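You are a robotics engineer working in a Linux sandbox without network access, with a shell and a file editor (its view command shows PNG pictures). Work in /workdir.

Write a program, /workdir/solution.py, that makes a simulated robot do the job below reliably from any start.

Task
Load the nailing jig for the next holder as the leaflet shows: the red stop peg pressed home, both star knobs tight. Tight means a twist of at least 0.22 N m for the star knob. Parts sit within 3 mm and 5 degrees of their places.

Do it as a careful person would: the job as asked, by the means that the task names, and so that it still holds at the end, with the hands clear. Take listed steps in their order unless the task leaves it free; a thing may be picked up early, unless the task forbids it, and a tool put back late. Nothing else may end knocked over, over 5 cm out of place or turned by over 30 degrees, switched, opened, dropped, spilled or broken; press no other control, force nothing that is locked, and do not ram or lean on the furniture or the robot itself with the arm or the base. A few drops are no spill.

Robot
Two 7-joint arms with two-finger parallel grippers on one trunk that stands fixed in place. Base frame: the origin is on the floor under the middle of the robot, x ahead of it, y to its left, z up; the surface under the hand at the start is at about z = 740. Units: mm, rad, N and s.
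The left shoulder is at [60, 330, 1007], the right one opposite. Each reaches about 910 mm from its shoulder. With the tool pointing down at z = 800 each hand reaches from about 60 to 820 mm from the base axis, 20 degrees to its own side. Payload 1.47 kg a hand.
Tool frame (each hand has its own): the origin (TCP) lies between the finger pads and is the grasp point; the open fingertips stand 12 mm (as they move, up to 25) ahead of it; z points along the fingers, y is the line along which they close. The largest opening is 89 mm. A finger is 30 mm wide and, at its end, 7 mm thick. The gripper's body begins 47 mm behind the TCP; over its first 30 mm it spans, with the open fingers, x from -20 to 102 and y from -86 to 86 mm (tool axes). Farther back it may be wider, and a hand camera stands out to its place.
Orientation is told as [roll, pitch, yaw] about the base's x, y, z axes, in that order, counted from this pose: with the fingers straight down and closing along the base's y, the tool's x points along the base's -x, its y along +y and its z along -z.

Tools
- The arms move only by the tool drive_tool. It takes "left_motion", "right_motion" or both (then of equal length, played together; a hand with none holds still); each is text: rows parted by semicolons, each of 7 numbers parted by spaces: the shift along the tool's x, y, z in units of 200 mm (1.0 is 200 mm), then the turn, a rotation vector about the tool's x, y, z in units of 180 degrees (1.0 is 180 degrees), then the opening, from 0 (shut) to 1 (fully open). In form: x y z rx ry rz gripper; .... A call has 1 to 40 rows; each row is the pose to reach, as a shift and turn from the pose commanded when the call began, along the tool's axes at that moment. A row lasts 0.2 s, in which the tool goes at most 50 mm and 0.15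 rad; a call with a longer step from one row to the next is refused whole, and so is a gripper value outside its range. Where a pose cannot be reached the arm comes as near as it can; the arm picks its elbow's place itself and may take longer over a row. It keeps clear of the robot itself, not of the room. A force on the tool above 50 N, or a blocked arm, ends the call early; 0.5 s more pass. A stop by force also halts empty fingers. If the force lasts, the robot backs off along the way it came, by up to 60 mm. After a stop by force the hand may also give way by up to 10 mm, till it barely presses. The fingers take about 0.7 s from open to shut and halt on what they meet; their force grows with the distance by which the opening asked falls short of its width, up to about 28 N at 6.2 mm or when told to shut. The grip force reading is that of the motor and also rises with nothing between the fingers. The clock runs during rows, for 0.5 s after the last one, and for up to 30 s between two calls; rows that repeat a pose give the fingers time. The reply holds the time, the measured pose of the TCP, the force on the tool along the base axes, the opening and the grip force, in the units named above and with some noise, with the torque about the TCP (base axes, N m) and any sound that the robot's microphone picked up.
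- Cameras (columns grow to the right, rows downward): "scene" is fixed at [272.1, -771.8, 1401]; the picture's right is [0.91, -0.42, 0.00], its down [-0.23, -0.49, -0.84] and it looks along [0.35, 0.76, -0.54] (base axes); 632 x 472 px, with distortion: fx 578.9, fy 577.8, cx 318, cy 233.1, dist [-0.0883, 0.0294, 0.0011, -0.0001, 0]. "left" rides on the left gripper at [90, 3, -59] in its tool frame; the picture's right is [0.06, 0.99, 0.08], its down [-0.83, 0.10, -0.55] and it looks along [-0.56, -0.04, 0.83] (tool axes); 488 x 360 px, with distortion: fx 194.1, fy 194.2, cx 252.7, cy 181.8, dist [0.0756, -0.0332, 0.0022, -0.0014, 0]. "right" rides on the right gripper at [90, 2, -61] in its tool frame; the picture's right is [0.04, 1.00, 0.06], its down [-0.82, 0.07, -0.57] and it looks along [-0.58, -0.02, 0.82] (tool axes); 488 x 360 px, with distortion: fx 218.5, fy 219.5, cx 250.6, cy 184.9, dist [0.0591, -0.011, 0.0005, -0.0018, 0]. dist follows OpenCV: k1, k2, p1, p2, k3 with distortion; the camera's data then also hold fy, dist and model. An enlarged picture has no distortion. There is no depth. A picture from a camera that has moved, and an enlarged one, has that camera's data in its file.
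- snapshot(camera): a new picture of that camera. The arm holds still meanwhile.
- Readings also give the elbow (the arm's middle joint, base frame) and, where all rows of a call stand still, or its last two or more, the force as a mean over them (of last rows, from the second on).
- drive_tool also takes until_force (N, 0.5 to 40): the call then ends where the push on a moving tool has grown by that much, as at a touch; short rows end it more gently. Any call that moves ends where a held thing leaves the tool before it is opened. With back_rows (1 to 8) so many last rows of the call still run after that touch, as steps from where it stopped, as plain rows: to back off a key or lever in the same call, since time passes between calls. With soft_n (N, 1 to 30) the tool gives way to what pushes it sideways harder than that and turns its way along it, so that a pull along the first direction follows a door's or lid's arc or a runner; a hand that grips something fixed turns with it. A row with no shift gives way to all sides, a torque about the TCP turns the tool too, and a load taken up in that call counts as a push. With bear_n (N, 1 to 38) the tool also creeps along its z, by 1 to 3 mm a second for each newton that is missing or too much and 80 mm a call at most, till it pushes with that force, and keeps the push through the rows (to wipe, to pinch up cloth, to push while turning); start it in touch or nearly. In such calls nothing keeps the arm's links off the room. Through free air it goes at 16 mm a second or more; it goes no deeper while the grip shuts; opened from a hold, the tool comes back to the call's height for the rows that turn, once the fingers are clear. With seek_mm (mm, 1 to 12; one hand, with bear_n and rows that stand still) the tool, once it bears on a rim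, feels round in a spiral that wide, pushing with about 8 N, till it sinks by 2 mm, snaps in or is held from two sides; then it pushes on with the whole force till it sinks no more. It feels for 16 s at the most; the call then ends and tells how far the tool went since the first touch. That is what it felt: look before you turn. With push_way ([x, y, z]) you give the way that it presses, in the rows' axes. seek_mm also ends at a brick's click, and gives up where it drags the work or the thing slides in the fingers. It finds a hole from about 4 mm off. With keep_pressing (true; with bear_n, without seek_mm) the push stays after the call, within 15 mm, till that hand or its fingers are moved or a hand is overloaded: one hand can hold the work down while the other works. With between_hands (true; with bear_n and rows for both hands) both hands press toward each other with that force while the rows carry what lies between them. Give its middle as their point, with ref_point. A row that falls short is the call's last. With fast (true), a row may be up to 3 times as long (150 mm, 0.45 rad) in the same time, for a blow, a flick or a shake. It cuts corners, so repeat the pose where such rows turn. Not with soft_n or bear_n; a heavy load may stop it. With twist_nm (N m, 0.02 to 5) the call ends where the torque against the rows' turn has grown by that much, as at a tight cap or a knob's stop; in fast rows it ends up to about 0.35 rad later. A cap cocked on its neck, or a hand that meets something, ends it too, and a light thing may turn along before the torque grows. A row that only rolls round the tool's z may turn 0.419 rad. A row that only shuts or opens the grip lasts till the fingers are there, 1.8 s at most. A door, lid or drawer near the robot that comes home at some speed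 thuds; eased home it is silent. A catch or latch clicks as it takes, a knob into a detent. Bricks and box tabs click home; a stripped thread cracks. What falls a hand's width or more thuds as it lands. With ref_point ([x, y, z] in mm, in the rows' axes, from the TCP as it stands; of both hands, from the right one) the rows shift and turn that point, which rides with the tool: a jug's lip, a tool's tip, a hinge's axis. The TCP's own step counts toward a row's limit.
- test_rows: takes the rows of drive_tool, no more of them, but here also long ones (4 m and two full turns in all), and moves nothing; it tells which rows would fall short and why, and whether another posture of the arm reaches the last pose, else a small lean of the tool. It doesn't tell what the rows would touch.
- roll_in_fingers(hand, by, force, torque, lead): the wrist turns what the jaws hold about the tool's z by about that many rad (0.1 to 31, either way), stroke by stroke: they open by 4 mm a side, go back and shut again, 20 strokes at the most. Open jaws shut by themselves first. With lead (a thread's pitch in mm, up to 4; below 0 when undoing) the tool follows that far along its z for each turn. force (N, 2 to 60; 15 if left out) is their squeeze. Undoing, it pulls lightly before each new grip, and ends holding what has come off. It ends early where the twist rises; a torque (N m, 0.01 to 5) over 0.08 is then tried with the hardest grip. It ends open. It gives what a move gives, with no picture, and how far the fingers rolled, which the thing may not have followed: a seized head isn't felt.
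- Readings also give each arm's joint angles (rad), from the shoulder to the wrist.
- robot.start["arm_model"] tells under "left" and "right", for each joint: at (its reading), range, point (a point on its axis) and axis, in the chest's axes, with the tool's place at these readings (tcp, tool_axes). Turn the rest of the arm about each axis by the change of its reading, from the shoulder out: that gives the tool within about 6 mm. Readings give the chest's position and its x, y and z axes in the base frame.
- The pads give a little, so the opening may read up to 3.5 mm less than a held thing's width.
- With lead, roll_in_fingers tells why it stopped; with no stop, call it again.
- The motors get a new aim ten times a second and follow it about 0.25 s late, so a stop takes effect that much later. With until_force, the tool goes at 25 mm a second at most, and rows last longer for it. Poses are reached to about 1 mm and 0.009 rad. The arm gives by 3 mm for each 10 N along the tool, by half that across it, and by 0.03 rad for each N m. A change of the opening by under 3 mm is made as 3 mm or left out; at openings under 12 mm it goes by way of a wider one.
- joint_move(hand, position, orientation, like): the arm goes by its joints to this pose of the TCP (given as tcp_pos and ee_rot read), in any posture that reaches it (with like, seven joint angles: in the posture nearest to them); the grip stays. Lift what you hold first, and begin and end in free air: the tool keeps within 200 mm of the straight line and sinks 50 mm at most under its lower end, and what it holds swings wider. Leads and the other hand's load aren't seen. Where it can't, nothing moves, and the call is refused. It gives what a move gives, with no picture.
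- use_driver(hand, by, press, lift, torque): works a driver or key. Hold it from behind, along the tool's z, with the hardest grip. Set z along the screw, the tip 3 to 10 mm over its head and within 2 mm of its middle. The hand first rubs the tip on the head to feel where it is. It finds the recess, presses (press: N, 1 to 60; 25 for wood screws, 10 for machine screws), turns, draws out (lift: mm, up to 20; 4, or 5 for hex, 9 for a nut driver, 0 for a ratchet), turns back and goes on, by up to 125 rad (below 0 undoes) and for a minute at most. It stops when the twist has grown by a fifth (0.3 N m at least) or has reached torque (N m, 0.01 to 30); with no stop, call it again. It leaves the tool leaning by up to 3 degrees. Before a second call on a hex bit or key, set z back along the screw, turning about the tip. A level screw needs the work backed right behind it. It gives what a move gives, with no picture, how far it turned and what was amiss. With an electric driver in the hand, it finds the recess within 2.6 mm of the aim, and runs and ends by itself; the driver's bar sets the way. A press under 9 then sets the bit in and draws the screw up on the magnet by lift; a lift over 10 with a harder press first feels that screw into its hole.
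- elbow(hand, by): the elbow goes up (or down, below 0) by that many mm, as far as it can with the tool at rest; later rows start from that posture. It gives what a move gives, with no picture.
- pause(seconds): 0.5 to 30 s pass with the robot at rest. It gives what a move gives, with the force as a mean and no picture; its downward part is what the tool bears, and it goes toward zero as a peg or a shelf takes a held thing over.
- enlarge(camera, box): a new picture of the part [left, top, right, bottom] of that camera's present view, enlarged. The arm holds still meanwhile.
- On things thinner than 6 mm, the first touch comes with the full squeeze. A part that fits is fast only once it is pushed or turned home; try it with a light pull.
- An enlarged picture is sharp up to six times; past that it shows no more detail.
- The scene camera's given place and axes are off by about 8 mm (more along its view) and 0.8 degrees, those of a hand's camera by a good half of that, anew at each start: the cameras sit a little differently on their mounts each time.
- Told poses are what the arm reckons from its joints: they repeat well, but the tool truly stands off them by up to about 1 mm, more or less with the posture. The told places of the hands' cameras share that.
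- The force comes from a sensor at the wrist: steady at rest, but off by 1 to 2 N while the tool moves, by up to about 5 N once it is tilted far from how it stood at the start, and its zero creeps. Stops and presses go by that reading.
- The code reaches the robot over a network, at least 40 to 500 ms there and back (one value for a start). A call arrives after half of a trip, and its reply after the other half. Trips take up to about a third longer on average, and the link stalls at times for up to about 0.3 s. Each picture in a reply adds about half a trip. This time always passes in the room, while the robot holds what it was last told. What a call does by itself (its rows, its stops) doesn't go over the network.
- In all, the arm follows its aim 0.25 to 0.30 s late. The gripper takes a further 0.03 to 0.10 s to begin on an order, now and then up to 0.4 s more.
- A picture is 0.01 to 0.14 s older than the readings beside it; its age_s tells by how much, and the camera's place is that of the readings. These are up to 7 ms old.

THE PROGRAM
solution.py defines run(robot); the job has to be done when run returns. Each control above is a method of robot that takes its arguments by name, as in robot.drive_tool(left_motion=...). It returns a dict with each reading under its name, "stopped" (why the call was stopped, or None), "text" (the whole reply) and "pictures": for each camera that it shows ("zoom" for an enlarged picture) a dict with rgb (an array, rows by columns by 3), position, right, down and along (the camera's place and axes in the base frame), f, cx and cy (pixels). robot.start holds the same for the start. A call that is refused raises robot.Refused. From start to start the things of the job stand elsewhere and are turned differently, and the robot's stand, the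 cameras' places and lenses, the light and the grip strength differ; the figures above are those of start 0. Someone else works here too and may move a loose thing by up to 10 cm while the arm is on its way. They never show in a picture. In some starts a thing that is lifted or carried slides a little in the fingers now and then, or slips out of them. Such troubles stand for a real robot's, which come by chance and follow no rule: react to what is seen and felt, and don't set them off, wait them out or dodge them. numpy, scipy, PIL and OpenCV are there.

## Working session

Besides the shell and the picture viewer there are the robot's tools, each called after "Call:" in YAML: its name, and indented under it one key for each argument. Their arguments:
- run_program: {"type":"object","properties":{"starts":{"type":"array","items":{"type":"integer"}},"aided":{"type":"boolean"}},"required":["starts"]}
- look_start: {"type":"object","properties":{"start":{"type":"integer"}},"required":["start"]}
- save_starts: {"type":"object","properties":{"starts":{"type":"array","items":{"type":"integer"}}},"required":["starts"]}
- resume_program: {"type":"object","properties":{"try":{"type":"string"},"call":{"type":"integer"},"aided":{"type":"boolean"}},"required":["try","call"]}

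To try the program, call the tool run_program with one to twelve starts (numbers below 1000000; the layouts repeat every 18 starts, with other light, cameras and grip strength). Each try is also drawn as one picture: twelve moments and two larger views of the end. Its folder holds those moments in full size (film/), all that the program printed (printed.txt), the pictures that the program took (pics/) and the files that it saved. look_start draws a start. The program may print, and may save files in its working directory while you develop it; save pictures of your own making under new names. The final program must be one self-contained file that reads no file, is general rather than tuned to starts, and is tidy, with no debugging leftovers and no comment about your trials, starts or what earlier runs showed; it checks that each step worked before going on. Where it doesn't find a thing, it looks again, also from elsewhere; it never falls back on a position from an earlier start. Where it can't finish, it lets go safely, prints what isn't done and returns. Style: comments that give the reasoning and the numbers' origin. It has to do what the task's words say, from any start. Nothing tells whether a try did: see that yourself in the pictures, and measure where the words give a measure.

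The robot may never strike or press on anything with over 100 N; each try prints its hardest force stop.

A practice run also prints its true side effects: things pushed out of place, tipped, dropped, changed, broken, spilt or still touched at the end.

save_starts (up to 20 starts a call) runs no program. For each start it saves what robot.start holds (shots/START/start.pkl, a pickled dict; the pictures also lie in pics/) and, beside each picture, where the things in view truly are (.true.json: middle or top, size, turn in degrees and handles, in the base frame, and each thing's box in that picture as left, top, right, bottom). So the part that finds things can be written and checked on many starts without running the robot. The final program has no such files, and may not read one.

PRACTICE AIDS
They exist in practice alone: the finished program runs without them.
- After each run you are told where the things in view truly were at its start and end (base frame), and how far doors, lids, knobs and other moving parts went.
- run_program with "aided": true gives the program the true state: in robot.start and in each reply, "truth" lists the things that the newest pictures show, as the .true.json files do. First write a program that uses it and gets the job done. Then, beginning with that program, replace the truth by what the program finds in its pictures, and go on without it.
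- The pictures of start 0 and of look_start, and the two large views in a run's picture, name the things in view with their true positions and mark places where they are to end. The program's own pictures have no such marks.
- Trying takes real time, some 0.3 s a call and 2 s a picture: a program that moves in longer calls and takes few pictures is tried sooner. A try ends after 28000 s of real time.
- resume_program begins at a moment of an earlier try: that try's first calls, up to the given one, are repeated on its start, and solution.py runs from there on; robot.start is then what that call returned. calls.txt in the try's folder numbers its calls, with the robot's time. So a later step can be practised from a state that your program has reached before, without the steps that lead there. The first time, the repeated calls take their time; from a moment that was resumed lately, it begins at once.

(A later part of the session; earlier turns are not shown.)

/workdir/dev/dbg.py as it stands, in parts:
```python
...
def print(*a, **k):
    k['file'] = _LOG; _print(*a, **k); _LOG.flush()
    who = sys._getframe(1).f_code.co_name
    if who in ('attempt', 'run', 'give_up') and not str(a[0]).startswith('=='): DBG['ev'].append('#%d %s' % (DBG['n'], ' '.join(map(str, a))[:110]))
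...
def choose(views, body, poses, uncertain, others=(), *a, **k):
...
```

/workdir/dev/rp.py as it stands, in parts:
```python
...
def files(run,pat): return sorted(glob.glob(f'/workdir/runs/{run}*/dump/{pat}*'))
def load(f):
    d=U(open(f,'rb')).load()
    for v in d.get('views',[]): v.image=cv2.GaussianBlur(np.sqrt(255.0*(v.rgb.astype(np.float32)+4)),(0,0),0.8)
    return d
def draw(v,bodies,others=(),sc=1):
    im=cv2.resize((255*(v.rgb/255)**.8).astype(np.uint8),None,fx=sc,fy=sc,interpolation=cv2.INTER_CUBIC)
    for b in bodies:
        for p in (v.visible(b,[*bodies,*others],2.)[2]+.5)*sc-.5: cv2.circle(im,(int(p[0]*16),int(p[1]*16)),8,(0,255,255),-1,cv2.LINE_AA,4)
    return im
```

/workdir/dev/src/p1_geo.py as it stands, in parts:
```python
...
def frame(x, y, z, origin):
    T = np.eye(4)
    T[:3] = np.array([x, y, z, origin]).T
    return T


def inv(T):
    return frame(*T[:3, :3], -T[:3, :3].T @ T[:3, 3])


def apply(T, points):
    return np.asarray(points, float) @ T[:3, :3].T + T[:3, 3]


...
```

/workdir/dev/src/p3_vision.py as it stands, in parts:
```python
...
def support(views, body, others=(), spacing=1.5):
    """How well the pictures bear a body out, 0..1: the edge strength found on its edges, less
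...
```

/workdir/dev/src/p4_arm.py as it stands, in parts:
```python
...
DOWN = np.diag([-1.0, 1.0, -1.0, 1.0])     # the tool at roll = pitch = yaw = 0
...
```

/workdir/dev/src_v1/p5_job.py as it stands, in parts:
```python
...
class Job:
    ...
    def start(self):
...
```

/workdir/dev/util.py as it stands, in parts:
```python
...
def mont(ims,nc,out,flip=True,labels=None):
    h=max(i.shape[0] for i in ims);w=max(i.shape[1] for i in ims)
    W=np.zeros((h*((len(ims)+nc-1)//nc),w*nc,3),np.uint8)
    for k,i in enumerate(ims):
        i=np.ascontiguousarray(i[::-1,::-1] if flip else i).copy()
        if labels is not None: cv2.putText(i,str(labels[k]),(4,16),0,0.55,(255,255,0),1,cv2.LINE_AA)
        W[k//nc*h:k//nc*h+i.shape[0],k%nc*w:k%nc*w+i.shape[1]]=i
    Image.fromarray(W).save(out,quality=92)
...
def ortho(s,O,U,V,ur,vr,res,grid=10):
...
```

```bash
cd /workdir/dev && cat dbg.py mk.sh ed.py lg.sh st.py rp.py; ls /workdir/runs; df -h /workdir | tail -1
```

```text
# ================= development only =================
import pickle, time, os, sys, traceback, json
from PIL import Image
np.set_printoptions(precision=2, suppress=True, linewidth=200)
DBG = dict(n=0, k=0, rgbs=[], truth=None, last=None, ev=[])
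_print = print
_LOG = open('log.txt', 'w')
def print(*a, **k):
    k['file'] = _LOG; _print(*a, **k); _LOG.flush()
    who = sys._getframe(1).f_code.co_name
    if who in ('attempt', 'run', 'give_up') and not str(a[0]).startswith('=='): DBG['ev'].append('#%d %s' % (DBG['n'], ' '.join(map(str, a))[:110]))
_call = Arm.call
def _dcall(self, name, **kw):
    DBG['n'] += 1
    try: r = _call(self, name, **kw)
    except Exception as e:
        if isinstance(e, Trouble): DBG['ev'].append('#%d SLIP at %s' % (DBG['n'], self.tool[:3, 3].round()))
        print('   #%d RAISED' % DBG['n'], name, kw.get('position'), self.tool[:3, 3], e); raise
    if r.get('truth'): DBG['truth'] = r['truth']
    if name not in ('enlarge', 'snapshot'):
        ex = [l for l in r['text'].split('\n') if not l.startswith(('left_', 'right_', 'chest', 'time', 'left joints', 'right joints', 'truth'))]
        f = sys._getframe(1); who = []
        while f and len(who) < 4:
            who.append(f.f_code.co_name); f = f.f_back
        T = self.tool
        if 'left the tool' in r['text']: DBG['ev'].append('#%d SLIP at %s' % (DBG['n'], T[:3, 3].round()))
        print('   #%d t%.0f %s %s' % (DBG['n'], r['time'], self.side[0], '<'.join(who)), T[:3, 3].round(1), 'yaw %.1f tilt %.1f' % (yaw_of(T @ DOWN), tilt_of(T)), 'F', self.read('ft_force'), 'M', self.read('moment'), 'op', self.opening, 'gf', float(self.read('gripper_force')),
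              {k: v for k, v in kw.items() if not k.endswith('motion') and k not in ('hand', 'position', 'orientation', 'like')} or '', ' | '.join(ex).replace('the force on the tool changed by as much as was asked; the commanded pose now lies on the row\'s line, as far along as the tool got', 'TOUCH'))
    return r
Arm.call = _dcall
def _kind(b):
    return next((k for k, s in SHAPES.items() if s is b.shape), 'fingers')
def _draw(views, bodies, others, tag):
    ims = []
    for v in views[:4]:
        im = np.ascontiguousarray((255 * (v.rgb / 255) ** .8).astype(np.uint8))
        for b in bodies:
            for p in v.visible(b, [*bodies, *others], 2.5)[2]:
                cv2.circle(im, (int(p[0] * 16), int(p[1] * 16)), 7, (0, 255, 255), -1, cv2.LINE_AA, 4)
        ims.append(im[::-1, ::-1])
    DBG['k'] += 1
    os.makedirs('ov', exist_ok=True)
    name = 'ov/%03d_%s.jpg' % (DBG['n'], tag)
    Image.fromarray(np.concatenate(ims, 1)).save(name, quality=88)
    return name
def _world(b):
    return (b.arm.tool @ b.pose) if b.arm else b.pose
_choose = choose
def choose(views, body, poses, uncertain, others=(), *a, **k):
    p0 = body.pose
    who = sys._getframe(1).f_code.co_name
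    if who == 'gauge': who = sys._getframe(2).f_code.co_name
    if who not in ('find_resting', 'find_racked', 'calibrate', 'scour') and CFG.get('dump', 1):
        os.makedirs('dump', exist_ok=True); DBG['rgbs'] = [id(v.rgb) for v in views]
        _P(open('dump/%03d_%s_%s.pkl' % (DBG['n'], who, _kind(body)), 'wb')).dump(dict(views=views, body=body, poses=poses, uncertain=uncertain, others=list(others), a=a, k=k))
    s = _choose(views, body, poses, uncertain, others, *a, **k)
    if who not in ('find_resting', '<listcomp>') and not (who in ('find_racked', 'scour') and s < .3):
        d = six_of(inv(p0) @ body.pose); W = _world(body)
        print('  see #%d %s %s %.2f' % (DBG['n'], who, _kind(body), s), 'at', W[:3, 3].round(1), 'yaw %.1f' % yaw_of(W), 'moved', d[:3], np.degrees(d[3:]), _draw(views, [body], others, '%s_%s_%d' % (who, _kind(body), DBG['k'])))
        DBG.setdefault('log', []).append((DBG['n'], who, _kind(body), s))
    return s
_fit = fit
def fit(views, free, others=(), *a, **k):
    p0 = {b: b.pose for b in free}
    r = _fit(views, free, others, *a, **k)
    who = sys._getframe(1).f_code.co_name
    if who != 'choose':
        for b in free:
            d = six_of(inv(p0[b]) @ b.pose); W = _world(b)
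            print('  fit #%d %s %s %.2f' % (DBG['n'], who, _kind(b), support(views[:3], b, [*free, *others])), 'at', W[:3, 3].round(1), 'yaw %.2f s %.4f' % (yaw_of(W), b.scale), 'moved', d[:3], np.degrees(d[3:]))
        if who != 'gauge': _draw(views, list(free), others, '%s_fit' % who)
    return r

class _P(pickle.Pickler):
    def persistent_id(self, o):
        if isinstance(o, Shape):
            for k, s in SHAPES.items():
                if s is o: return 'S:' + k
        if o is DBG['robot']: return 'robot'
        if isinstance(o, type) and o.__name__ in ('Job', 'Arm', 'Body', 'Shape', 'Part', 'View', 'Bench', 'Grip', 'Way'): return 'C:' + o.__name__
        if isinstance(o, np.ndarray) and o.ndim == 3 and o.shape[0] >= 360 and o.shape[2] == 3:
            if o.dtype != np.uint8: return 'none'
            return ('png', cv2.imencode('.jpg', o, [cv2.IMWRITE_JPEG_QUALITY, 99, cv2.IMWRITE_JPEG_SAMPLING_FACTOR, cv2.IMWRITE_JPEG_SAMPLING_FACTOR_444])[1].tobytes()) if id(o) in DBG['rgbs'] else ('zeros', o.shape)
class _U(pickle.Unpickler):
    def persistent_load(self, p):
        if p == 'none': return None
        if isinstance(p, tuple): return np.zeros(p[1], np.uint8) if p[0] == 'zeros' else cv2.imdecode(np.frombuffer(p[1], np.uint8), 1)
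        return DBG['robot'] if p == 'robot' else SHAPES[p[2:]] if p[0] == 'S' else globals()[p[2:]]
_attempt = Job.attempt
class _Stop(Exception): pass
_NAMES = ['find the jig', 'seat the core', 'seat the far side slat', 'seat the near side slat', 'seat the face slat', 'seat the stop peg', 'press the stop peg home', 'seat the nail guide', 'seat the left knob', 'tighten the left knob', 'seat the right knob', 'tighten the right knob', 'try the left knob again']
def _dattempt(self, name, step):
    if name in _NAMES:
        k = _NAMES.index(name)
        print('== step', k, name, 'call #%d' % DBG['n'], 'cpu %.0f' % time.process_time())
        DBG['rgbs'] = []
        try: _P(open('ck%d_%d.pkl' % (k, DBG['n']), 'wb')).dump((k, DBG['n'], self))
        except Exception as e: print('no checkpoint', e)
        if k >= CFG.get('until', 99): raise _Stop
        DBG['step'] = k
    return _attempt(self, name, step)
Job.attempt = _dattempt
_examine = Job.examine
def _dexamine(self, arm, part):
    r = _examine(self, arm, part)
    print('  EXAMINE #%d' % DBG['n'], part.name, r and (r[0], '%.1f' % r[1]))
    DBG.setdefault('ex', []).append('%s %.2f/' % (part.name[:6], DBG['log'][-1][3]) + ('%.1f/%.1f' % (np.linalg.norm(r[0]), r[1]) if r else 'NONE'))
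    return r
Job.examine = _dexamine
def _logway(name):
    f = getattr(Ways, name)
    def g(self, *a):
        t = time.process_time(); r = f(self, *a); w = r if name == 'placing' else r[1]
        if sys._getframe(1).f_code.co_name in ('fetch', 'load', 'clear_jig') or name in ('straight', 'roundabout'):
            print('  WAY', name, w and (w.arm.side, 'cost %.1f' % w.grip.cost, 'w %.1f op %.1f' % (w.grip.width, w.opening), 'tips', apply(w.grip.tool, [0, 0, tip_ahead(w.grip.width)]).round(1), 'tilt %.0f yaw %.0f' % (tilt_of(w.pose @ w.grip.tool), yaw_of(w.pose @ w.grip.tool @ DOWN))), 'cpu %.1f' % (time.process_time() - t))
        return r
    setattr(Ways, name, g)
for _n in ('straight', 'roundabout', 'placing', 'passing'): _logway(_n)
_relief = relief
def relief(views, heights):
    os.makedirs('dump', exist_ok=True); DBG['rgbs'] = [id(v.rgb) for v in views]
    L = sys._getframe(1).f_locals
    _P(open('dump/%03d_relief_%s.pkl' % (DBG['n'], L['kind']), 'wb')).dump(dict(views=views, heights=heights, job=L['self'], kind=L['kind']))
    return _relief(views, heights)
exec(CFG.get('extra', ''))
def run(robot):
    DBG['robot'] = robot
    if CFG.get('resume'):
        first, DBG['n'], job = _U(open(CFG['resume'], 'rb')).load()
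        job.left.readings.update(robot.start)
    else:
        job = Job(robot)
    DBG['job'] = job
    try: (globals().get('_instead') or Job.run)(job)
    except _Stop: pass
    except Exception:
        DBG['ev'].append('CRASH ' + traceback.format_exc()[-200:]); print('==', traceback.format_exc())
    try: _P(open('ckE_%d.pkl' % DBG['n'], 'wb')).dump((99, DBG['n'], job))
    except Exception as e: print('no checkpoint', e)
    _print('steps', 13 - len(list(job.steps())), 'calls', DBG['n'], 'cpu %.0f' % time.process_time(), '|', ' | '.join(DBG['ev']))
    print('== SUMMARY steps', 13 - len(list(job.steps())), ' | '.join(DBG['ev']), '||', '; '.join(DBG.get('ex', [])))
#!/bin/bash
# mk.sh [python dict for the dev wrapper | final]
cd /workdir/dev
if [ "$1" = final ]; then cat src/p*.py > ../solution.py
else (cat src/p*.py; echo; echo "CFG = dict($1)"; cat dbg.py) > ../solution.py; fi
python -m py_compile ../solution.py && wc -l ../solution.py
def sub(f,a,b,n=1):
    f='/workdir/dev/'+({'1':'src/p1_geo.py','2':'src/p2_shapes.py','3':'src/p3_vision.py','4':'src/p4_arm.py','5':'src/p5_plan.py','6':'src/p6_bench.py','7':'src/p7_job.py'}.get(str(f),f))
    s=open(f).read(); assert s.count(a)>=1,(f,a); assert n==0 or s.count(a)==1,('many',f,a); open(f,'w').write(s.replace(a,b))
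#!/bin/bash
# lg.sh run from to : compact log between call numbers
awk -v a=$2 -v b=$3 '{ if (match($0,/#[0-9]+/)) n=substr($0,RSTART+1,RLENGTH-1)+0; if (n>=a && n<=b && $0 !~ /SUMMARY/) print }' /workdir/runs/$1*/log.txt | grep -v "^  fit.*${4:-.}" | sed -E 's/drive<//; s/<(load|attempt|<lambda>|_dattempt)//g; s/ov\/[^ ]*//; s/ +/ /g; s/\[ /[/g; s/ \]/]/g; s/\{.until_force.: ([0-9.]+)\}/uf\1/; s/stopped in row ([0-9]+) \((left|right) hand\):/r\1/; s/ M \[[^]]*\]//; s/ gf [0-9.-]+//' | cut -c1-${W:-210}
# st.py run pattern... : stack overlays into a.png
import sys,glob,numpy as np
from PIL import Image
run=glob.glob('/workdir/runs/'+sys.argv[1]+'*')[0]
fs=[f for p in sys.argv[2:] for f in sorted(glob.glob(run+'/ov/'+p+'*'))]
ims=[Image.open(f) for f in fs]; W=1952; x=y=0; pos=[]
for i in ims:
    if x+i.width>W and x: x=0;y+=360
    pos.append((x,y)); x+=i.width
o=Image.new('RGB',(max(p[0]+i.width for p,i in zip(pos,ims)),y+360))
from PIL import ImageDraw
for p,i,f in zip(pos,ims,fs): o.paste(i,p); ImageDraw.Draw(o).text((p[0]+3,p[1]+3),f.split('/')[-1],fill=(255,255,0))
o.save('/workdir/dev/a.png'); print([f.split('/')[-1] for f in fs])
# replay helpers
import sys,glob,pickle,time
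exec(''.join(open(f).read() for f in sorted(glob.glob('/workdir/dev/src/p*.py'))))
from util import mont
np.set_printoptions(precision=2,suppress=True,linewidth=170)
class U(pickle.Unpickler):
    def persistent_load(s,p):
        if p in('none','robot'): return None
        if isinstance(p,tuple): return np.zeros(p[1],np.uint8) if p[0]=='zeros' else cv2.imdecode(np.frombuffer(p[1],np.uint8),1)
        return SHAPES[p[2:]] if p[0]=='S' else globals()[p[2:]]
def files(run,pat): return sorted(glob.glob(f'/workdir/runs/{run}*/dump/{pat}*'))
def load(f):
    d=U(open(f,'rb')).load()
    for v in d.get('views',[]): v.image=cv2.GaussianBlur(np.sqrt(255.0*(v.rgb.astype(np.float32)+4)),(0,0),0.8)
    return d
def draw(v,bodies,others=(),sc=1):
    im=cv2.resize((255*(v.rgb/255)**.8).astype(np.uint8),None,fx=sc,fy=sc,interpolation=cv2.INTER_CUBIC)
    for b in bodies:
        for p in (v.visible(b,[*bodies,*others],2.)[2]+.5)*sc-.5: cv2.circle(im,(int(p[0]*16),int(p[1]*16)),8,(0,255,255),-1,cv2.LINE_AA,4)
    return im
002_start0
003_start0
004_start0
005_start0
006_start1
007_start0
007_start10
007_start11
007_start12
007_start2
007_start3
007_start4
007_start5
007_start6
007_start7
007_start8
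007_start9
008_start0
009_start0
010_start0
011_start0
012_start0
013_start0
014_start0
015_start1
015_start2
015_start3
015_start4
015_start5
015_start6
016_start2
016_start4
016_start6
017_start0
017_start2
017_start4
017_start5
018_start4
/dev/vda        252G  2.2G   80G   3% /
```

```bash
cd /workdir/dev && ls /workdir/runs/018_start4 /workdir/runs/018_start4/ov | head -120; tail -1 /workdir/runs/018_start4/log.txt; cat util.py | head -40
```

```text
/workdir/runs/018_start4:
calls.txt
ck0_2.pkl
ck10_346.pkl
ck11_396.pkl
ck12_413.pkl
ck1_43.pkl
ck2_101.pkl
ck2_74.pkl
ck3_137.pkl
ck4_169.pkl
ck5_217.pkl
ck6_247.pkl
ck7_271.pkl
ck8_301.pkl
ck9_329.pkl
ckE_427.pkl
dump
film
film.png
log.txt
ov
pics
printed.txt
solution.py

/workdir/runs/018_start4/ov:
006_calibrate_fingers_0.jpg
007_calibrate_fit.jpg
009_calibrate_fit.jpg
011_calibrate_fit.jpg
013_calibrate_fit.jpg
017_calibrate_fingers_5.jpg
018_calibrate_fit.jpg
020_calibrate_fit.jpg
022_calibrate_fit.jpg
024_begin_fit.jpg
024_calibrate_fit.jpg
027_sight_core_11.jpg
029_sight_guide_12.jpg
031_sight_knob_13.jpg
032_sight_knob_14.jpg
036_sight_rack_15.jpg
038_find_racked_face_16.jpg
038_find_racked_side_17.jpg
038_find_racked_side_18.jpg
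040_sight_peg_19.jpg
042_sight_block_20.jpg
043_sight_block_21.jpg
048_sight_core_22.jpg
051_sight_core_23.jpg
061_measure_core_24.jpg
066_measure_core_25.jpg
074_examine_core_26.jpg
080_sight_side_27.jpg
083_sight_side_28.jpg
094_sight_side_29.jpg
097_sight_side_30.jpg
109_sight_side_31.jpg
112_sight_side_32.jpg
124_measure_side_33.jpg
129_measure_side_34.jpg
137_examine_side_35.jpg
143_sight_side_36.jpg
146_sight_side_37.jpg
156_measure_side_38.jpg
161_measure_side_39.jpg
169_examine_side_40.jpg
174_sight_face_41.jpg
177_sight_face_42.jpg
189_sight_face_43.jpg
192_sight_face_44.jpg
204_measure_face_45.jpg
209_measure_face_46.jpg
217_examine_face_47.jpg
221_sight_peg_48.jpg
224_sight_peg_49.jpg
234_measure_peg_50.jpg
239_measure_peg_51.jpg
247_examine_peg_52.jpg
271_examine_peg_53.jpg
275_sight_guide_54.jpg
278_sight_guide_55.jpg
288_measure_guide_56.jpg
293_measure_guide_57.jpg
301_examine_guide_58.jpg
305_sight_knob_59.jpg
307_sight_knob_60.jpg
317_measure_knob_61.jpg
322_measure_knob_62.jpg
346_examine_knob_63.jpg
350_sight_knob_64.jpg
352_sight_knob_65.jpg
362_measure_knob_66.jpg
367_measure_knob_67.jpg
378_measure_knob_68.jpg
389_measure_knob_69.jpg
413_examine_knob_70.jpg
426_examine_knob_71.jpg
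== SUMMARY steps 13 #99 Could not seat the far side slat: the fingers met something. | #427 The jig is loaded. || core 0.53/0.9/0.4; far si 0.56/1.2/0.8; near s 0.74/0.5/0.5; face s 0.59/1.1/0.5; stop p 0.62/5.8/0.5; stop p 0.62/0.4/0.3; nail g 0.72/0.9/0.2; left k 0.45/0.7/0.6; right  0.38/0.5/0.1; left k 0.50/0.8/0.2
import pickle,numpy as np,cv2
from PIL import Image
def mont(ims,nc,out,flip=True,labels=None):
    h=max(i.shape[0] for i in ims);w=max(i.shape[1] for i in ims)
    W=np.zeros((h*((len(ims)+nc-1)//nc),w*nc,3),np.uint8)
    for k,i in enumerate(ims):
        i=np.ascontiguousarray(i[::-1,::-1] if flip else i).copy()
        if labels is not None: cv2.putText(i,str(labels[k]),(4,16),0,0.55,(255,255,0),1,cv2.LINE_AA)
        W[k//nc*h:k//nc*h+i.shape[0],k%nc*w:k%nc*w+i.shape[1]]=i
    Image.fromarray(W).save(out,quality=92)
def proj(s,P):
    C=np.c_[s['right'],s['down'],s['along']]; q=(np.asarray(P)-s['position'])@C
    x,y=q[...,0]/q[...,2],q[...,1]/q[...,2]
    if 'dist' in s:
        k1,k2,p1,p2,k3=s['dist']; r=x*x+y*y; k=1+k1*r+k2*r*r
        x,y=x*k+2*p1*x*y+p2*(r+2*x*x),y*k+p1*(r+2*y*y)+2*p2*x*y
    return np.stack([s['cx']+s['f']*x,s['cy']+s.get('fy',s['f'])*y],-1)
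def ortho(s,O,U,V,ur,vr,res,grid=10):
    u=np.arange(ur[0],ur[1],res);v=np.arange(vr[1],vr[0],-res)
    P=np.array(O)+u[None,:,None]*np.array(U)+v[:,None,None]*np.array(V)
    m=proj(s,P).astype(np.float32)
    im=cv2.remap(s['rgb'],m[...,0],m[...,1],cv2.INTER_CUBIC)
    if grid:
        o=im.copy()
        for a in range(int(np.ceil(ur[0]/grid))*grid,int(ur[1]),grid):
            x=int(round((a-ur[0])/res)); cv2.line(o,(x,0),(x,im.shape[0]),(0,255,255) if a%(5*grid) else (255,255,255),1)
        for a in range(int(np.ceil(vr[0]/grid))*grid,int(vr[1]),grid):
            y=int(round((vr[1]-a)/res)); cv2.line(o,(0,y),(im.shape[1],y),(0,255,255) if a%(5*grid) else (255,255,255),1)
        im=cv2.addWeighted(im,.8,o,.2,0)
        for a in range(int(np.ceil(ur[0]/grid/2))*grid*2,int(ur[1]),grid*2): cv2.putText(im,str(a),(int((a-ur[0])/res)-8,im.shape[0]-4),0,.38,(255,255,0),1,cv2.LINE_AA)
        for a in range(int(np.ceil(vr[0]/grid/2))*grid*2,int(vr[1]),grid*2): cv2.putText(im,str(a),(0,int((vr[1]-a)/res)+4),0,.38,(255,255,0),1,cv2.LINE_AA)
    return im
```

View /workdir/start0/pics/000_scene.png

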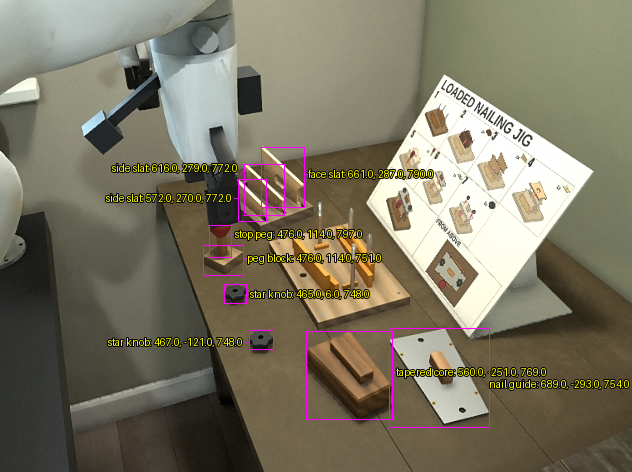

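```bash
cd /workdir/dev && ls /workdir/shots | head -30; cat > t.py <<'E'
from rp import *
from util import *
ims=[]
for st in sorted(glob.glob('/workdir/shots/*'))[:40:5][:4]:
    s=pickle.load(open(st+'/start.pkl','rb'))
    R=Rotation.from_euler('xyz',s['right_ee_rot']).as_matrix(); T=frame(*R.T,s['right_tcp_pos'])@DOWN
    p=s['pictures']['scene']
    print(st,p['position'],T[:3,3], apply(inv(T),p['position']))
    im=ortho(p,T[:3,3],T[:3,0],-T[:3,2],(-120,160),(-30,300),0.6)
    ims.append(im)
mont(ims,4,'a.png',flip=False)
E
python t.py
```

```text
0
1
10
11
12
13
14
15
16
17
2
3
4
5
6
7
8
9
/workdir/shots/0 [ 272.1 -771.8 1401. ] [ 388.6 -251.5 1106.1] [ 115.46 -520.53 -294.9 ]
/workdir/shots/13 [  24.3 -636.4 1942. ] [ 423.  -326.9 1065.7] [ 398.7 -309.5 -876.3]
/workdir/shots/2 [ 405.1 -526.2 1699.5] [ 331.3 -208.8 1125.5] [ -73.8  -316.25 -574.63]
/workdir/shots/7 [ 527.8 -748.4 1457.5] [ 435.9 -249.  1052.1] [ -90.9  -499.58 -405.4 ]
```

View /workdir/dev/a.png

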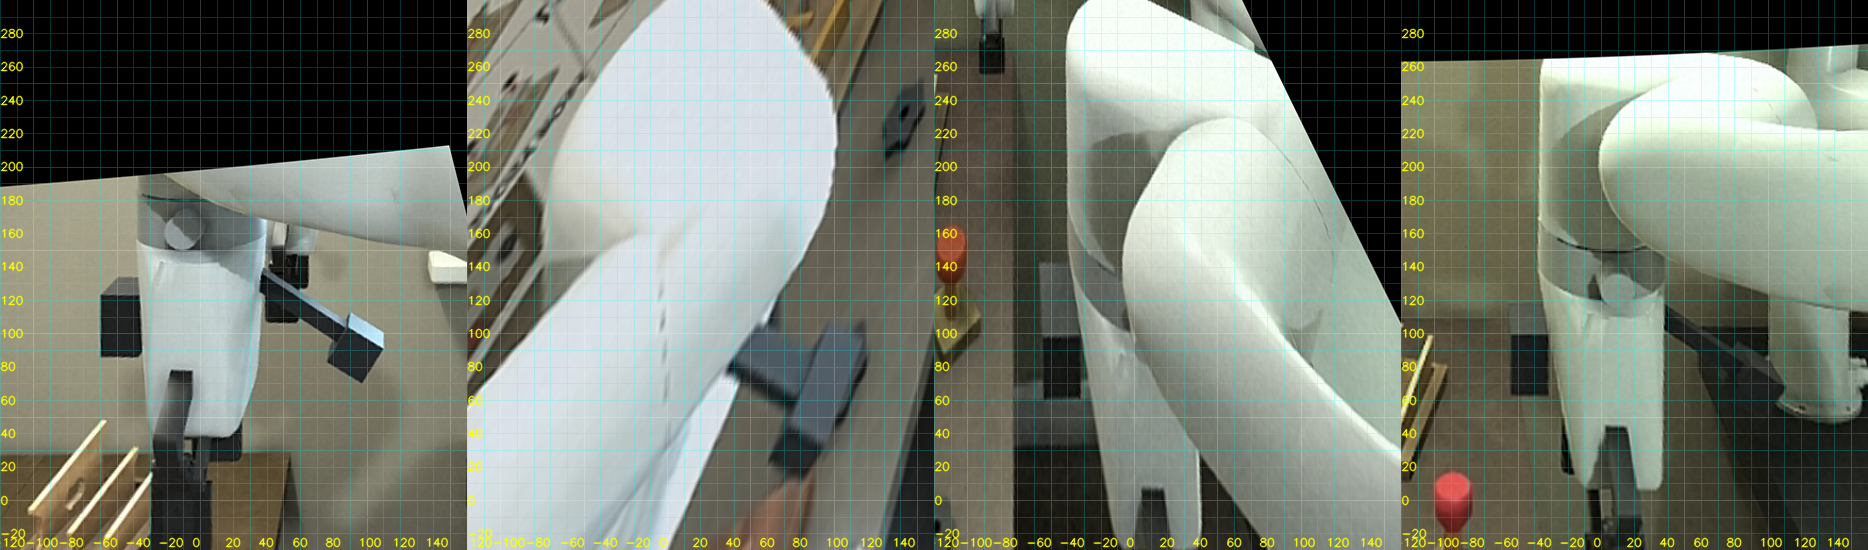

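```bash
cd /workdir/dev && ls /workdir/runs/018_start4/pics | wc -l; ls /workdir/runs/018_start4/pics | sed -n 1,12p; ./lg.sh 018 74 124
```

```text
366
000_left.json
000_left.png
000_right.json
000_right.png
000_scene.json
000_scene.png
001_left.json
001_left.png
002_right.json
002_right.png
006_zoom.json
006_zoom.png
 see #74 examine core 0.53 at [676.4 -66.8 755.6] yaw -96.5 moved [-0.45 0.03 -0.84] [0.39 -0.04 0.05] 
 EXAMINE #74 core (array([-0.63, 0.65, 0.03]), '0.4')
== step 2 seat the far side slat call #74 cpu 12
 WAY straight None cpu 7.8
 WAY straight None cpu 12.3
 WAY roundabout ('left', 'cost 1.9', 'w 7.5 op 31.5', 'tips', array([-47.5, 8.7, 0.]), 'tilt 3 yaw -96') cpu 9.6
 WAY roundabout ('left', 'cost 1.2', 'w 7.5 op 31.5', 'tips', array([1. , 15.7, 0.]), 'tilt 7 yaw -96') cpu 12.4
 #75 t152 r go<travel<park [676.2 -68.2 896.3] yaw -96.2 tilt 0.9 F [0.1 -0.2 -0.4] op 45.1 
 #76 t157 r swing<travel<park<pick [420.1 -259.7 1059.7] yaw 44.9 tilt 0.2 F [0.3 -0.3 -0.5] op 45.1 
 #77 t159 l swing<travel<pick<fetch [680.4 234.2 885.] yaw -96.2 tilt 2.8 F [0.7 0.5 -0.2] op 88.8 
 #78 t160 l open_to<pick<fetch [680.1 234.3 885.3] yaw -96.2 tilt 2.8 F [0.6 0.5 -0.2] op 31.6 
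 see #80 sight side 0.80 at [672.5 181.1 770.] yaw -96.3 moved [4.49 -1.44 1.4] [0.56 -0.04 0.09] 
 #81 t163 l go<take<pick [677.2 231. 840.9] yaw -96.2 tilt 2.8 F [0.7 0.1 0.2] op 31.6 uf5 
 see #83 sight side 0.75 at [672.4 182.9 772.1] yaw -96.1 moved [-1.97 1.92 0.27] [-0.53 0.15 0.25] 
 #84 t165 l go<take<pick [677.7 232.7 838.1] yaw -96.2 tilt 2.8 F [0.9 0.1 -0.3] op 31.6 uf5 
 #85 t168 l feel<take<pick [677.8 230.5 808.4] yaw -96.2 tilt 2.8 F [0.5 0.1 -0.3] op 31.6 uf5 
 #86 t169 l open_to<take<pick [677.7 230.5 808.4] yaw -96.2 tilt 2.8 F [0.6 0.2 -0.2] op 7.6 
 #87 t172 l go<pick<fetch [677.8 231.3 848.9] yaw -96.1 tilt 3.4 F [0.6 0.3 -0.6] op 7.6 uf35 
 WAY placing None cpu 0.0
 WAY passing ('right', 'cost 0.0', 'w 7.5 op 31.5', 'tips', array([0.4, 5.7, 0.]), 'tilt 15 yaw 90') cpu 4.0
 #88 t177 l go<travel<visit [677.5 231.6 936.9] yaw -96.1 tilt 3.1 F [0.6 0. -0.9] op 7.6 
 #89 t179 l swing<travel<visit<hand_over [539.8 54.5 941.7] yaw -90.2 tilt 14.8 F [0.7 0.2 -0.7] op 7.6 
 #90 t180 l go<hand_over [539.7 54.7 941.7] yaw -90.2 tilt 14.8 F [0.5 0.2 -0.7] op 7.6 
 #91 t181 r open_to<hand_over [420.1 -259.7 1060.] yaw 44.9 tilt 0.2 F [0.2 -0.1 -0.1] op 31.6 
 #92 t183 r swing<hand_over [540.1 -34.3 1051.4] yaw 90.0 tilt 14.9 F [-0.4 -0.5 -0.3] op 31.3 
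 see #94 sight side 0.46 at [540. 1.1 916.5] yaw -90.9 moved [-0.65 0.5 -0.55] [-0. -0.77 0.01] 
 #95 t188 r go<take<hand_over [539.8 -14.2 981.1] yaw 89.1 tilt 15.0 F [-0.5 -0.5 -0.3] op 31.3 uf5 
 see #97 sight side 0.63 at [539.8 3.9 918.1] yaw -90.3 moved [-2.52 1.98 0.28] [0.2 0.57 0.18] 
 #98 t190 r go<take<hand_over [540.1 -9.1 976.7] yaw 89.6 tilt 15.0 F [-0.5 -0.4 -0.3] op 31.3 uf5 
 #99 t194 r feel<take<hand_over [540.1 -3.4 951.4] yaw 89.7 tilt 15.1 F [-0.4 -0.9 -0.4] op 31.3 uf5 r12 the force on the tool changed by as much as was asked (hand on the other arm); the commanded pose now lie
Could not seat the far side slat: the fingers met something.
 #100 t196 l recover<run [540.5 57. 939.1] yaw -89.9 tilt 15.4 F [1. 1. -1.] op 7.6 {'seconds': 1.5} 
 #101 t198 r go<recover [540. -16.1 1000.4] yaw 89.5 tilt 14.7 F [-0.2 -0.2 -0.3] op 31.3 uf10 
== step 2 seat the far side slat call #101 cpu 59
 WAY placing None cpu 0.0
 WAY passing ('right', 'cost 0.3', 'w 7.5 op 31.5', 'tips', array([0.4, 5.7, 0.]), 'tilt 15 yaw 90') cpu 3.9
 #102 t204 r swing<travel<park<visit [419.8 -260.3 1059.7] yaw 44.8 tilt 0.2 F [-0.2 -0.2 -0.1] op 31.3 
 #103 t205 l go<travel<visit [540.3 57.4 942.2] yaw -90.0 tilt 15.2 F [0.4 -0.2 -1.1] op 7.6 
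 #104 t206 l swing<travel<visit<hand_over [540.6 54.8 941.8] yaw -90.0 tilt 15.2 F [0.4 0. -0.8] op 7.6 
 #105 t207 l go<hand_over [540.7 54.9 941.9] yaw -90.0 tilt 15.2 F [0.5 -0.1 -1.] op 7.6 
 #106 t208 r open_to<hand_over [419.9 -260.2 1059.7] yaw 45.0 tilt 0.1 F [0. -0.2 0.] op 31.3 
 #107 t210 r swing<hand_over [539.7 -35.6 1052.3] yaw 89.8 tilt 15.2 F [-0.3 -0.4 -0.4] op 31.3 
 see #109 sight side 0.69 at [539.9 3.2 915.7] yaw -90.3 moved [-2.98 -0.49 0.61] [0.34 -0.37 -1.45] 
 #110 t215 r go<take<hand_over [539.8 -12.6 978.8] yaw 89.8 tilt 15.8 F [-0.5 -0.5 0.] op 31.3 uf5 
 see #112 sight side 0.59 at [539.8 3.3 916.3] yaw -90.2 moved [-0. 0.6 0.14] [0.12 0.07 0.11] 
 #113 t217 r go<take<hand_over [540. -11.4 975.1] yaw 89.8 tilt 15.8 F [-0.3 -0.4 0.] op 31.3 uf5 
 #114 t220 r feel<take<hand_over [540.5 -3.6 947.] yaw 89.8 tilt 16.3 F [-0.8 -2.8 2.2] op 31.3 uf5 
 #115 t222 r open_to<take<hand_over [540.3 -3.8 947.1] yaw 90.0 tilt 16.4 F [-1.2 -3. 2.2] op 7.6 
 #116 t223 l open_to<release<hand_over [540.2 55.7 940.8] yaw -90.1 tilt 15.1 F [1.4 3.1 -3.] op 21.6 
 #117 t225 l go<release<hand_over [539.9 64.7 980.5] yaw -90.1 tilt 14.8 F [0.7 0.3 -0.6] op 21.6 
 #118 t227 l go<hand_over [540.3 83.4 1047.9] yaw -90.1 tilt 14.8 F [0.6 0.3 -0.8] op 21.6 
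 WAY placing ('right', 'cost 0.3', 'w 7.5 op 23.5', 'tips', array([0.4, 5.7, 0.]), 'tilt 20 yaw 79') cpu 0.1
 #119 t229 l swing<travel<park<visit [419.6 260.3 1059.7] yaw -45.0 tilt 0.2 F [1.1 0.4 -0.4] op 21.6 
 #120 t231 r swing<travel<visit<lower [711.5 -80.2 940.2] yaw 78.9 tilt 20.0 F [-0.6 -0.4 -0.2] op 7.6 
 see #124 measure side 0.55 at [712.6 -71.6 910.8] yaw -101.3 moved [0.43 0.86 0.43] [0.35 -0.2 1.32] 
```

```bash
cd /workdir/dev && cat > t.py <<'E'
from rp import *
ims=[];lab=[]
for f in files('018','*knob*')[2:]:
    if any(k in f for k in ('317','322','367','413','352')):
        d=load(f); v=d['views']; b=d['body']
        s=choose(v,b,d['poses'],d['uncertain'],d['others'],*d['a'],**d['k'])
        print(f.split('/')[-1],round(s,2),[round(support([x],b,d['others']),2) for x in v])
        for x in (v[0],v[-1]):
            ims+= [draw(x,[],d['others']),draw(x,[b],d['others'])]; lab+=[f.split('/')[-1],'']
mont(ims,4,'a.png',labels=lab)
E
python t.py; ./lg.sh 018 346 396
```

```text
317_measure_knob.pkl 0.48 [np.float32(0.55), np.float32(0.46), np.float32(0.45), np.float32(0.3)]
322_measure_knob.pkl 0.44 [np.float32(0.55), np.float32(0.47), np.float32(0.39), np.float32(0.18)]
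352_sight_knob.pkl 0.55 [np.float32(0.55)]
367_measure_knob.pkl 0.38 [np.float32(0.46), np.float32(0.45), np.float32(0.35), np.float32(0.14)]
413_examine_knob.pkl 0.38 [np.float32(0.45), np.float32(0.26), np.float32(0.36)]
 see #346 examine knob 0.45 at [683.6 5. 842.5] yaw 159.0 moved [0.55 0.07 -6.35] [-0.43 0.36 47.6] 
 EXAMINE #346 left knob (array([-0.1 , -0.32, -0.6]), '0.6')
== step 10 seat the right knob call #346 cpu 102
 WAY straight ('right', 'cost 0.0', 'w 35.1 op 59.1', 'tips', array([0., 0., 4.]), 'tilt 0 yaw -1') cpu 0.2
 #347 t681 l swing<travel<park<pick [419.5 260. 1059.9] yaw -44.9 tilt 0.3 F [0.5 0.3 -0.3] op 49.1 
 #348 t688 r swing<travel<pick<fetch [513.7 -136.1 896.4] yaw -1.3 tilt 0.2 F [0.6 -0.7 -0.3] op 41.6 
 #349 t690 r open_to<pick<fetch [513.8 -136.3 896.6] yaw -1.1 tilt 0.2 F [0.3 -1. -0.2] op 59.7 
 see #350 sight knob 0.65 at [514.6 -136.2 737.6] yaw -1.1 moved [0.45 0.38 0.14] [0.03 -0.15 -0.02] 
 #351 t695 r go<take<pick [514.6 -136.6 800.6] yaw -1.1 tilt 0.3 F [0.6 -0.7 0.] op 59.7 uf5 
 see #352 sight knob 0.55 at [515. -136.2 737.6] yaw -1.0 moved [0.43 0.01 0.01] [-0. 0.13 0.13] 
 #353 t696 r go<take<pick [515. -136. 796.5] yaw -1.1 tilt 0.3 F [0.5 -0.5 0.] op 59.7 uf5 
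 #354 t700 r feel<take<pick [515.3 -136.1 765.8] yaw -1.1 tilt 0.2 F [0.3 -0.8 -0.1] op 59.7 uf5 
 #355 t701 r open_to<take<pick [515.3 -136. 766.1] yaw -1.1 tilt 0.2 F [0.4 -0.6 -0.2] op 35.1 
 #356 t703 r go<pick<fetch [515.2 -136.6 806.3] yaw -1.1 tilt 0.2 F [0.5 -0.8 -0.6] op 35.1 uf35 
 WAY placing ('right', 'cost 0.0', 'w 35.1 op 59.1', 'tips', array([0., 0., 4.]), 'tilt 0 yaw -37') cpu 0.0
 #357 t705 r go<travel<visit [515. -135.7 901.4] yaw -1.1 tilt 0.2 F [0.2 -0.9 -0.7] op 35.1 
 #358 t707 r swing<travel<visit<lower [667.6 -138.9 900.9] yaw -36.6 tilt 0.1 F [0.5 -1. -0.7] op 35.1 
 see #362 measure knob 0.45 at [667.9 -139. 873.1] yaw -36.6 moved [0.5 0.09 0.62] [0.23 2.9 -0.13] 
 #363 t711 r go<lower [666.6 -137.2 884.2] yaw -36.6 tilt 2.5 F [0.3 -0.7 -0.2] op 35.1 uf4 
 see #367 measure knob 0.38 at [668.2 -138.4 855.9] yaw -36.8 moved [0.47 0.02 -0.46] [0.2 0.07 -0.18] 
 #368 t714 r go<lower [665.6 -137.7 885.1] yaw -36.6 tilt 2.5 F [0.8 -0.5 -0.6] op 35.1 uf4 
 #369 t717 r feel<lower [666.1 -137.1 878.5] yaw -36.6 tilt 3.0 F [0.1 -0.7 0.3] op 35.1 uf4 r7 TOUCH
 #370 t725 r engage<lower [666.4 -140.6 878.5] yaw 35.6 tilt 2.8 F [-1.5 -1.2 5.7] op 35.1 {'bear_n': 5} 
 #371 t727 r feel<engage<lower [665.6 -139.7 883.5] yaw 35.7 tilt 2.7 F [0.1 -0.6 -0.4] op 35.1 uf9 
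 #372 t735 r engage<lower [666.3 -137.3 887.2] yaw -36.7 tilt 3.0 F [0. -0.7 -0.4] op 35.1 uf9 
 #373 t736 r go<lower [666.1 -137.5 893.6] yaw -36.8 tilt 3.0 F [0.5 -0.7 -0.7] op 35.1 
 #374 t737 r go<lower [666.1 -137.1 884.8] yaw -36.7 tilt 3.0 F [0.3 -0.7 -0.4] op 35.1 uf4 
 see #378 measure knob 0.42 at [670.1 -140. 856.5] yaw -36.9 moved [2.75 0.18 -0.08] [0.04 -9.98 0.] 
 #379 t742 r go<lower [667.5 -138.3 884.7] yaw -36.4 tilt 7.3 F [0.3 -0.9 -0.7] op 35.1 uf4 
 #380 t744 r feel<lower [668.3 -139. 878.4] yaw -36.3 tilt 7.3 F [0.7 -0.9 0.4] op 35.1 uf4 r8 TOUCH
 #381 t752 r engage<lower [667.4 -138.4 878.3] yaw 35.6 tilt 7.1 F [-0.1 -1.1 4.] op 35.1 {'bear_n': 5} 
 #382 t755 r feel<engage<lower [667.2 -138.4 884.3] yaw 35.5 tilt 7.2 F [0.7 -1.1 -0.4] op 35.1 uf9 
 #383 t763 r engage<lower [668.1 -139.2 886.7] yaw -36.3 tilt 7.4 F [0.2 -1.3 -0.6] op 35.1 uf9 
 #384 t764 r go<lower [667.8 -139.1 892.7] yaw -36.3 tilt 7.4 F [0.2 -1.1 -0.8] op 35.1 
 #385 t765 r go<lower [667.9 -138.5 884.8] yaw -36.3 tilt 6.9 F [0.2 -1.4 -0.7] op 35.1 uf4 
 see #389 measure knob 0.45 at [667.5 -137.9 856.8] yaw -36.4 moved [-0.71 0.01 0.75] [-0.04 -0.08 0.08] 
 #390 t768 r go<lower [669.4 -139.6 883.2] yaw -36.3 tilt 7.4 F [0.2 -1.1 -0.7] op 35.1 uf4 
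 #391 t771 r feel<lower [669.1 -139.6 876.3] yaw -36.3 tilt 7.4 F [0.1 -1. 0.3] op 35.1 uf4 r9 TOUCH
 #392 t779 r engage<lower [668.6 -137.6 875.1] yaw 35.7 tilt 6.9 F [-2.1 -0.8 4.9] op 35.1 {'bear_n': 5} 
 #393 t782 r feel<engage<lower [668.6 -137.5 875.1] yaw 35.6 tilt 6.9 F [-0.3 0. -0.8] op 35.1 uf9 r10 TOUCH
 #394 t783 r go<engage<lower [668.6 -137.6 875.1] yaw 35.6 tilt 6.9 F [-1.3 0.9 -0.3] op 35.1 
 #395 t784 r open_to<release [669.1 -138.6 875.3] yaw 35.6 tilt 6.9 F [0.2 -1.2 -0.2] op 58.9 
 #396 t786 r go<release [672.9 -135. 915.5] yaw 35.6 tilt 6.9 F [0.3 -1.1 -0.7] op 58.9 
== step 11 tighten the right knob call #396 cpu 111
```

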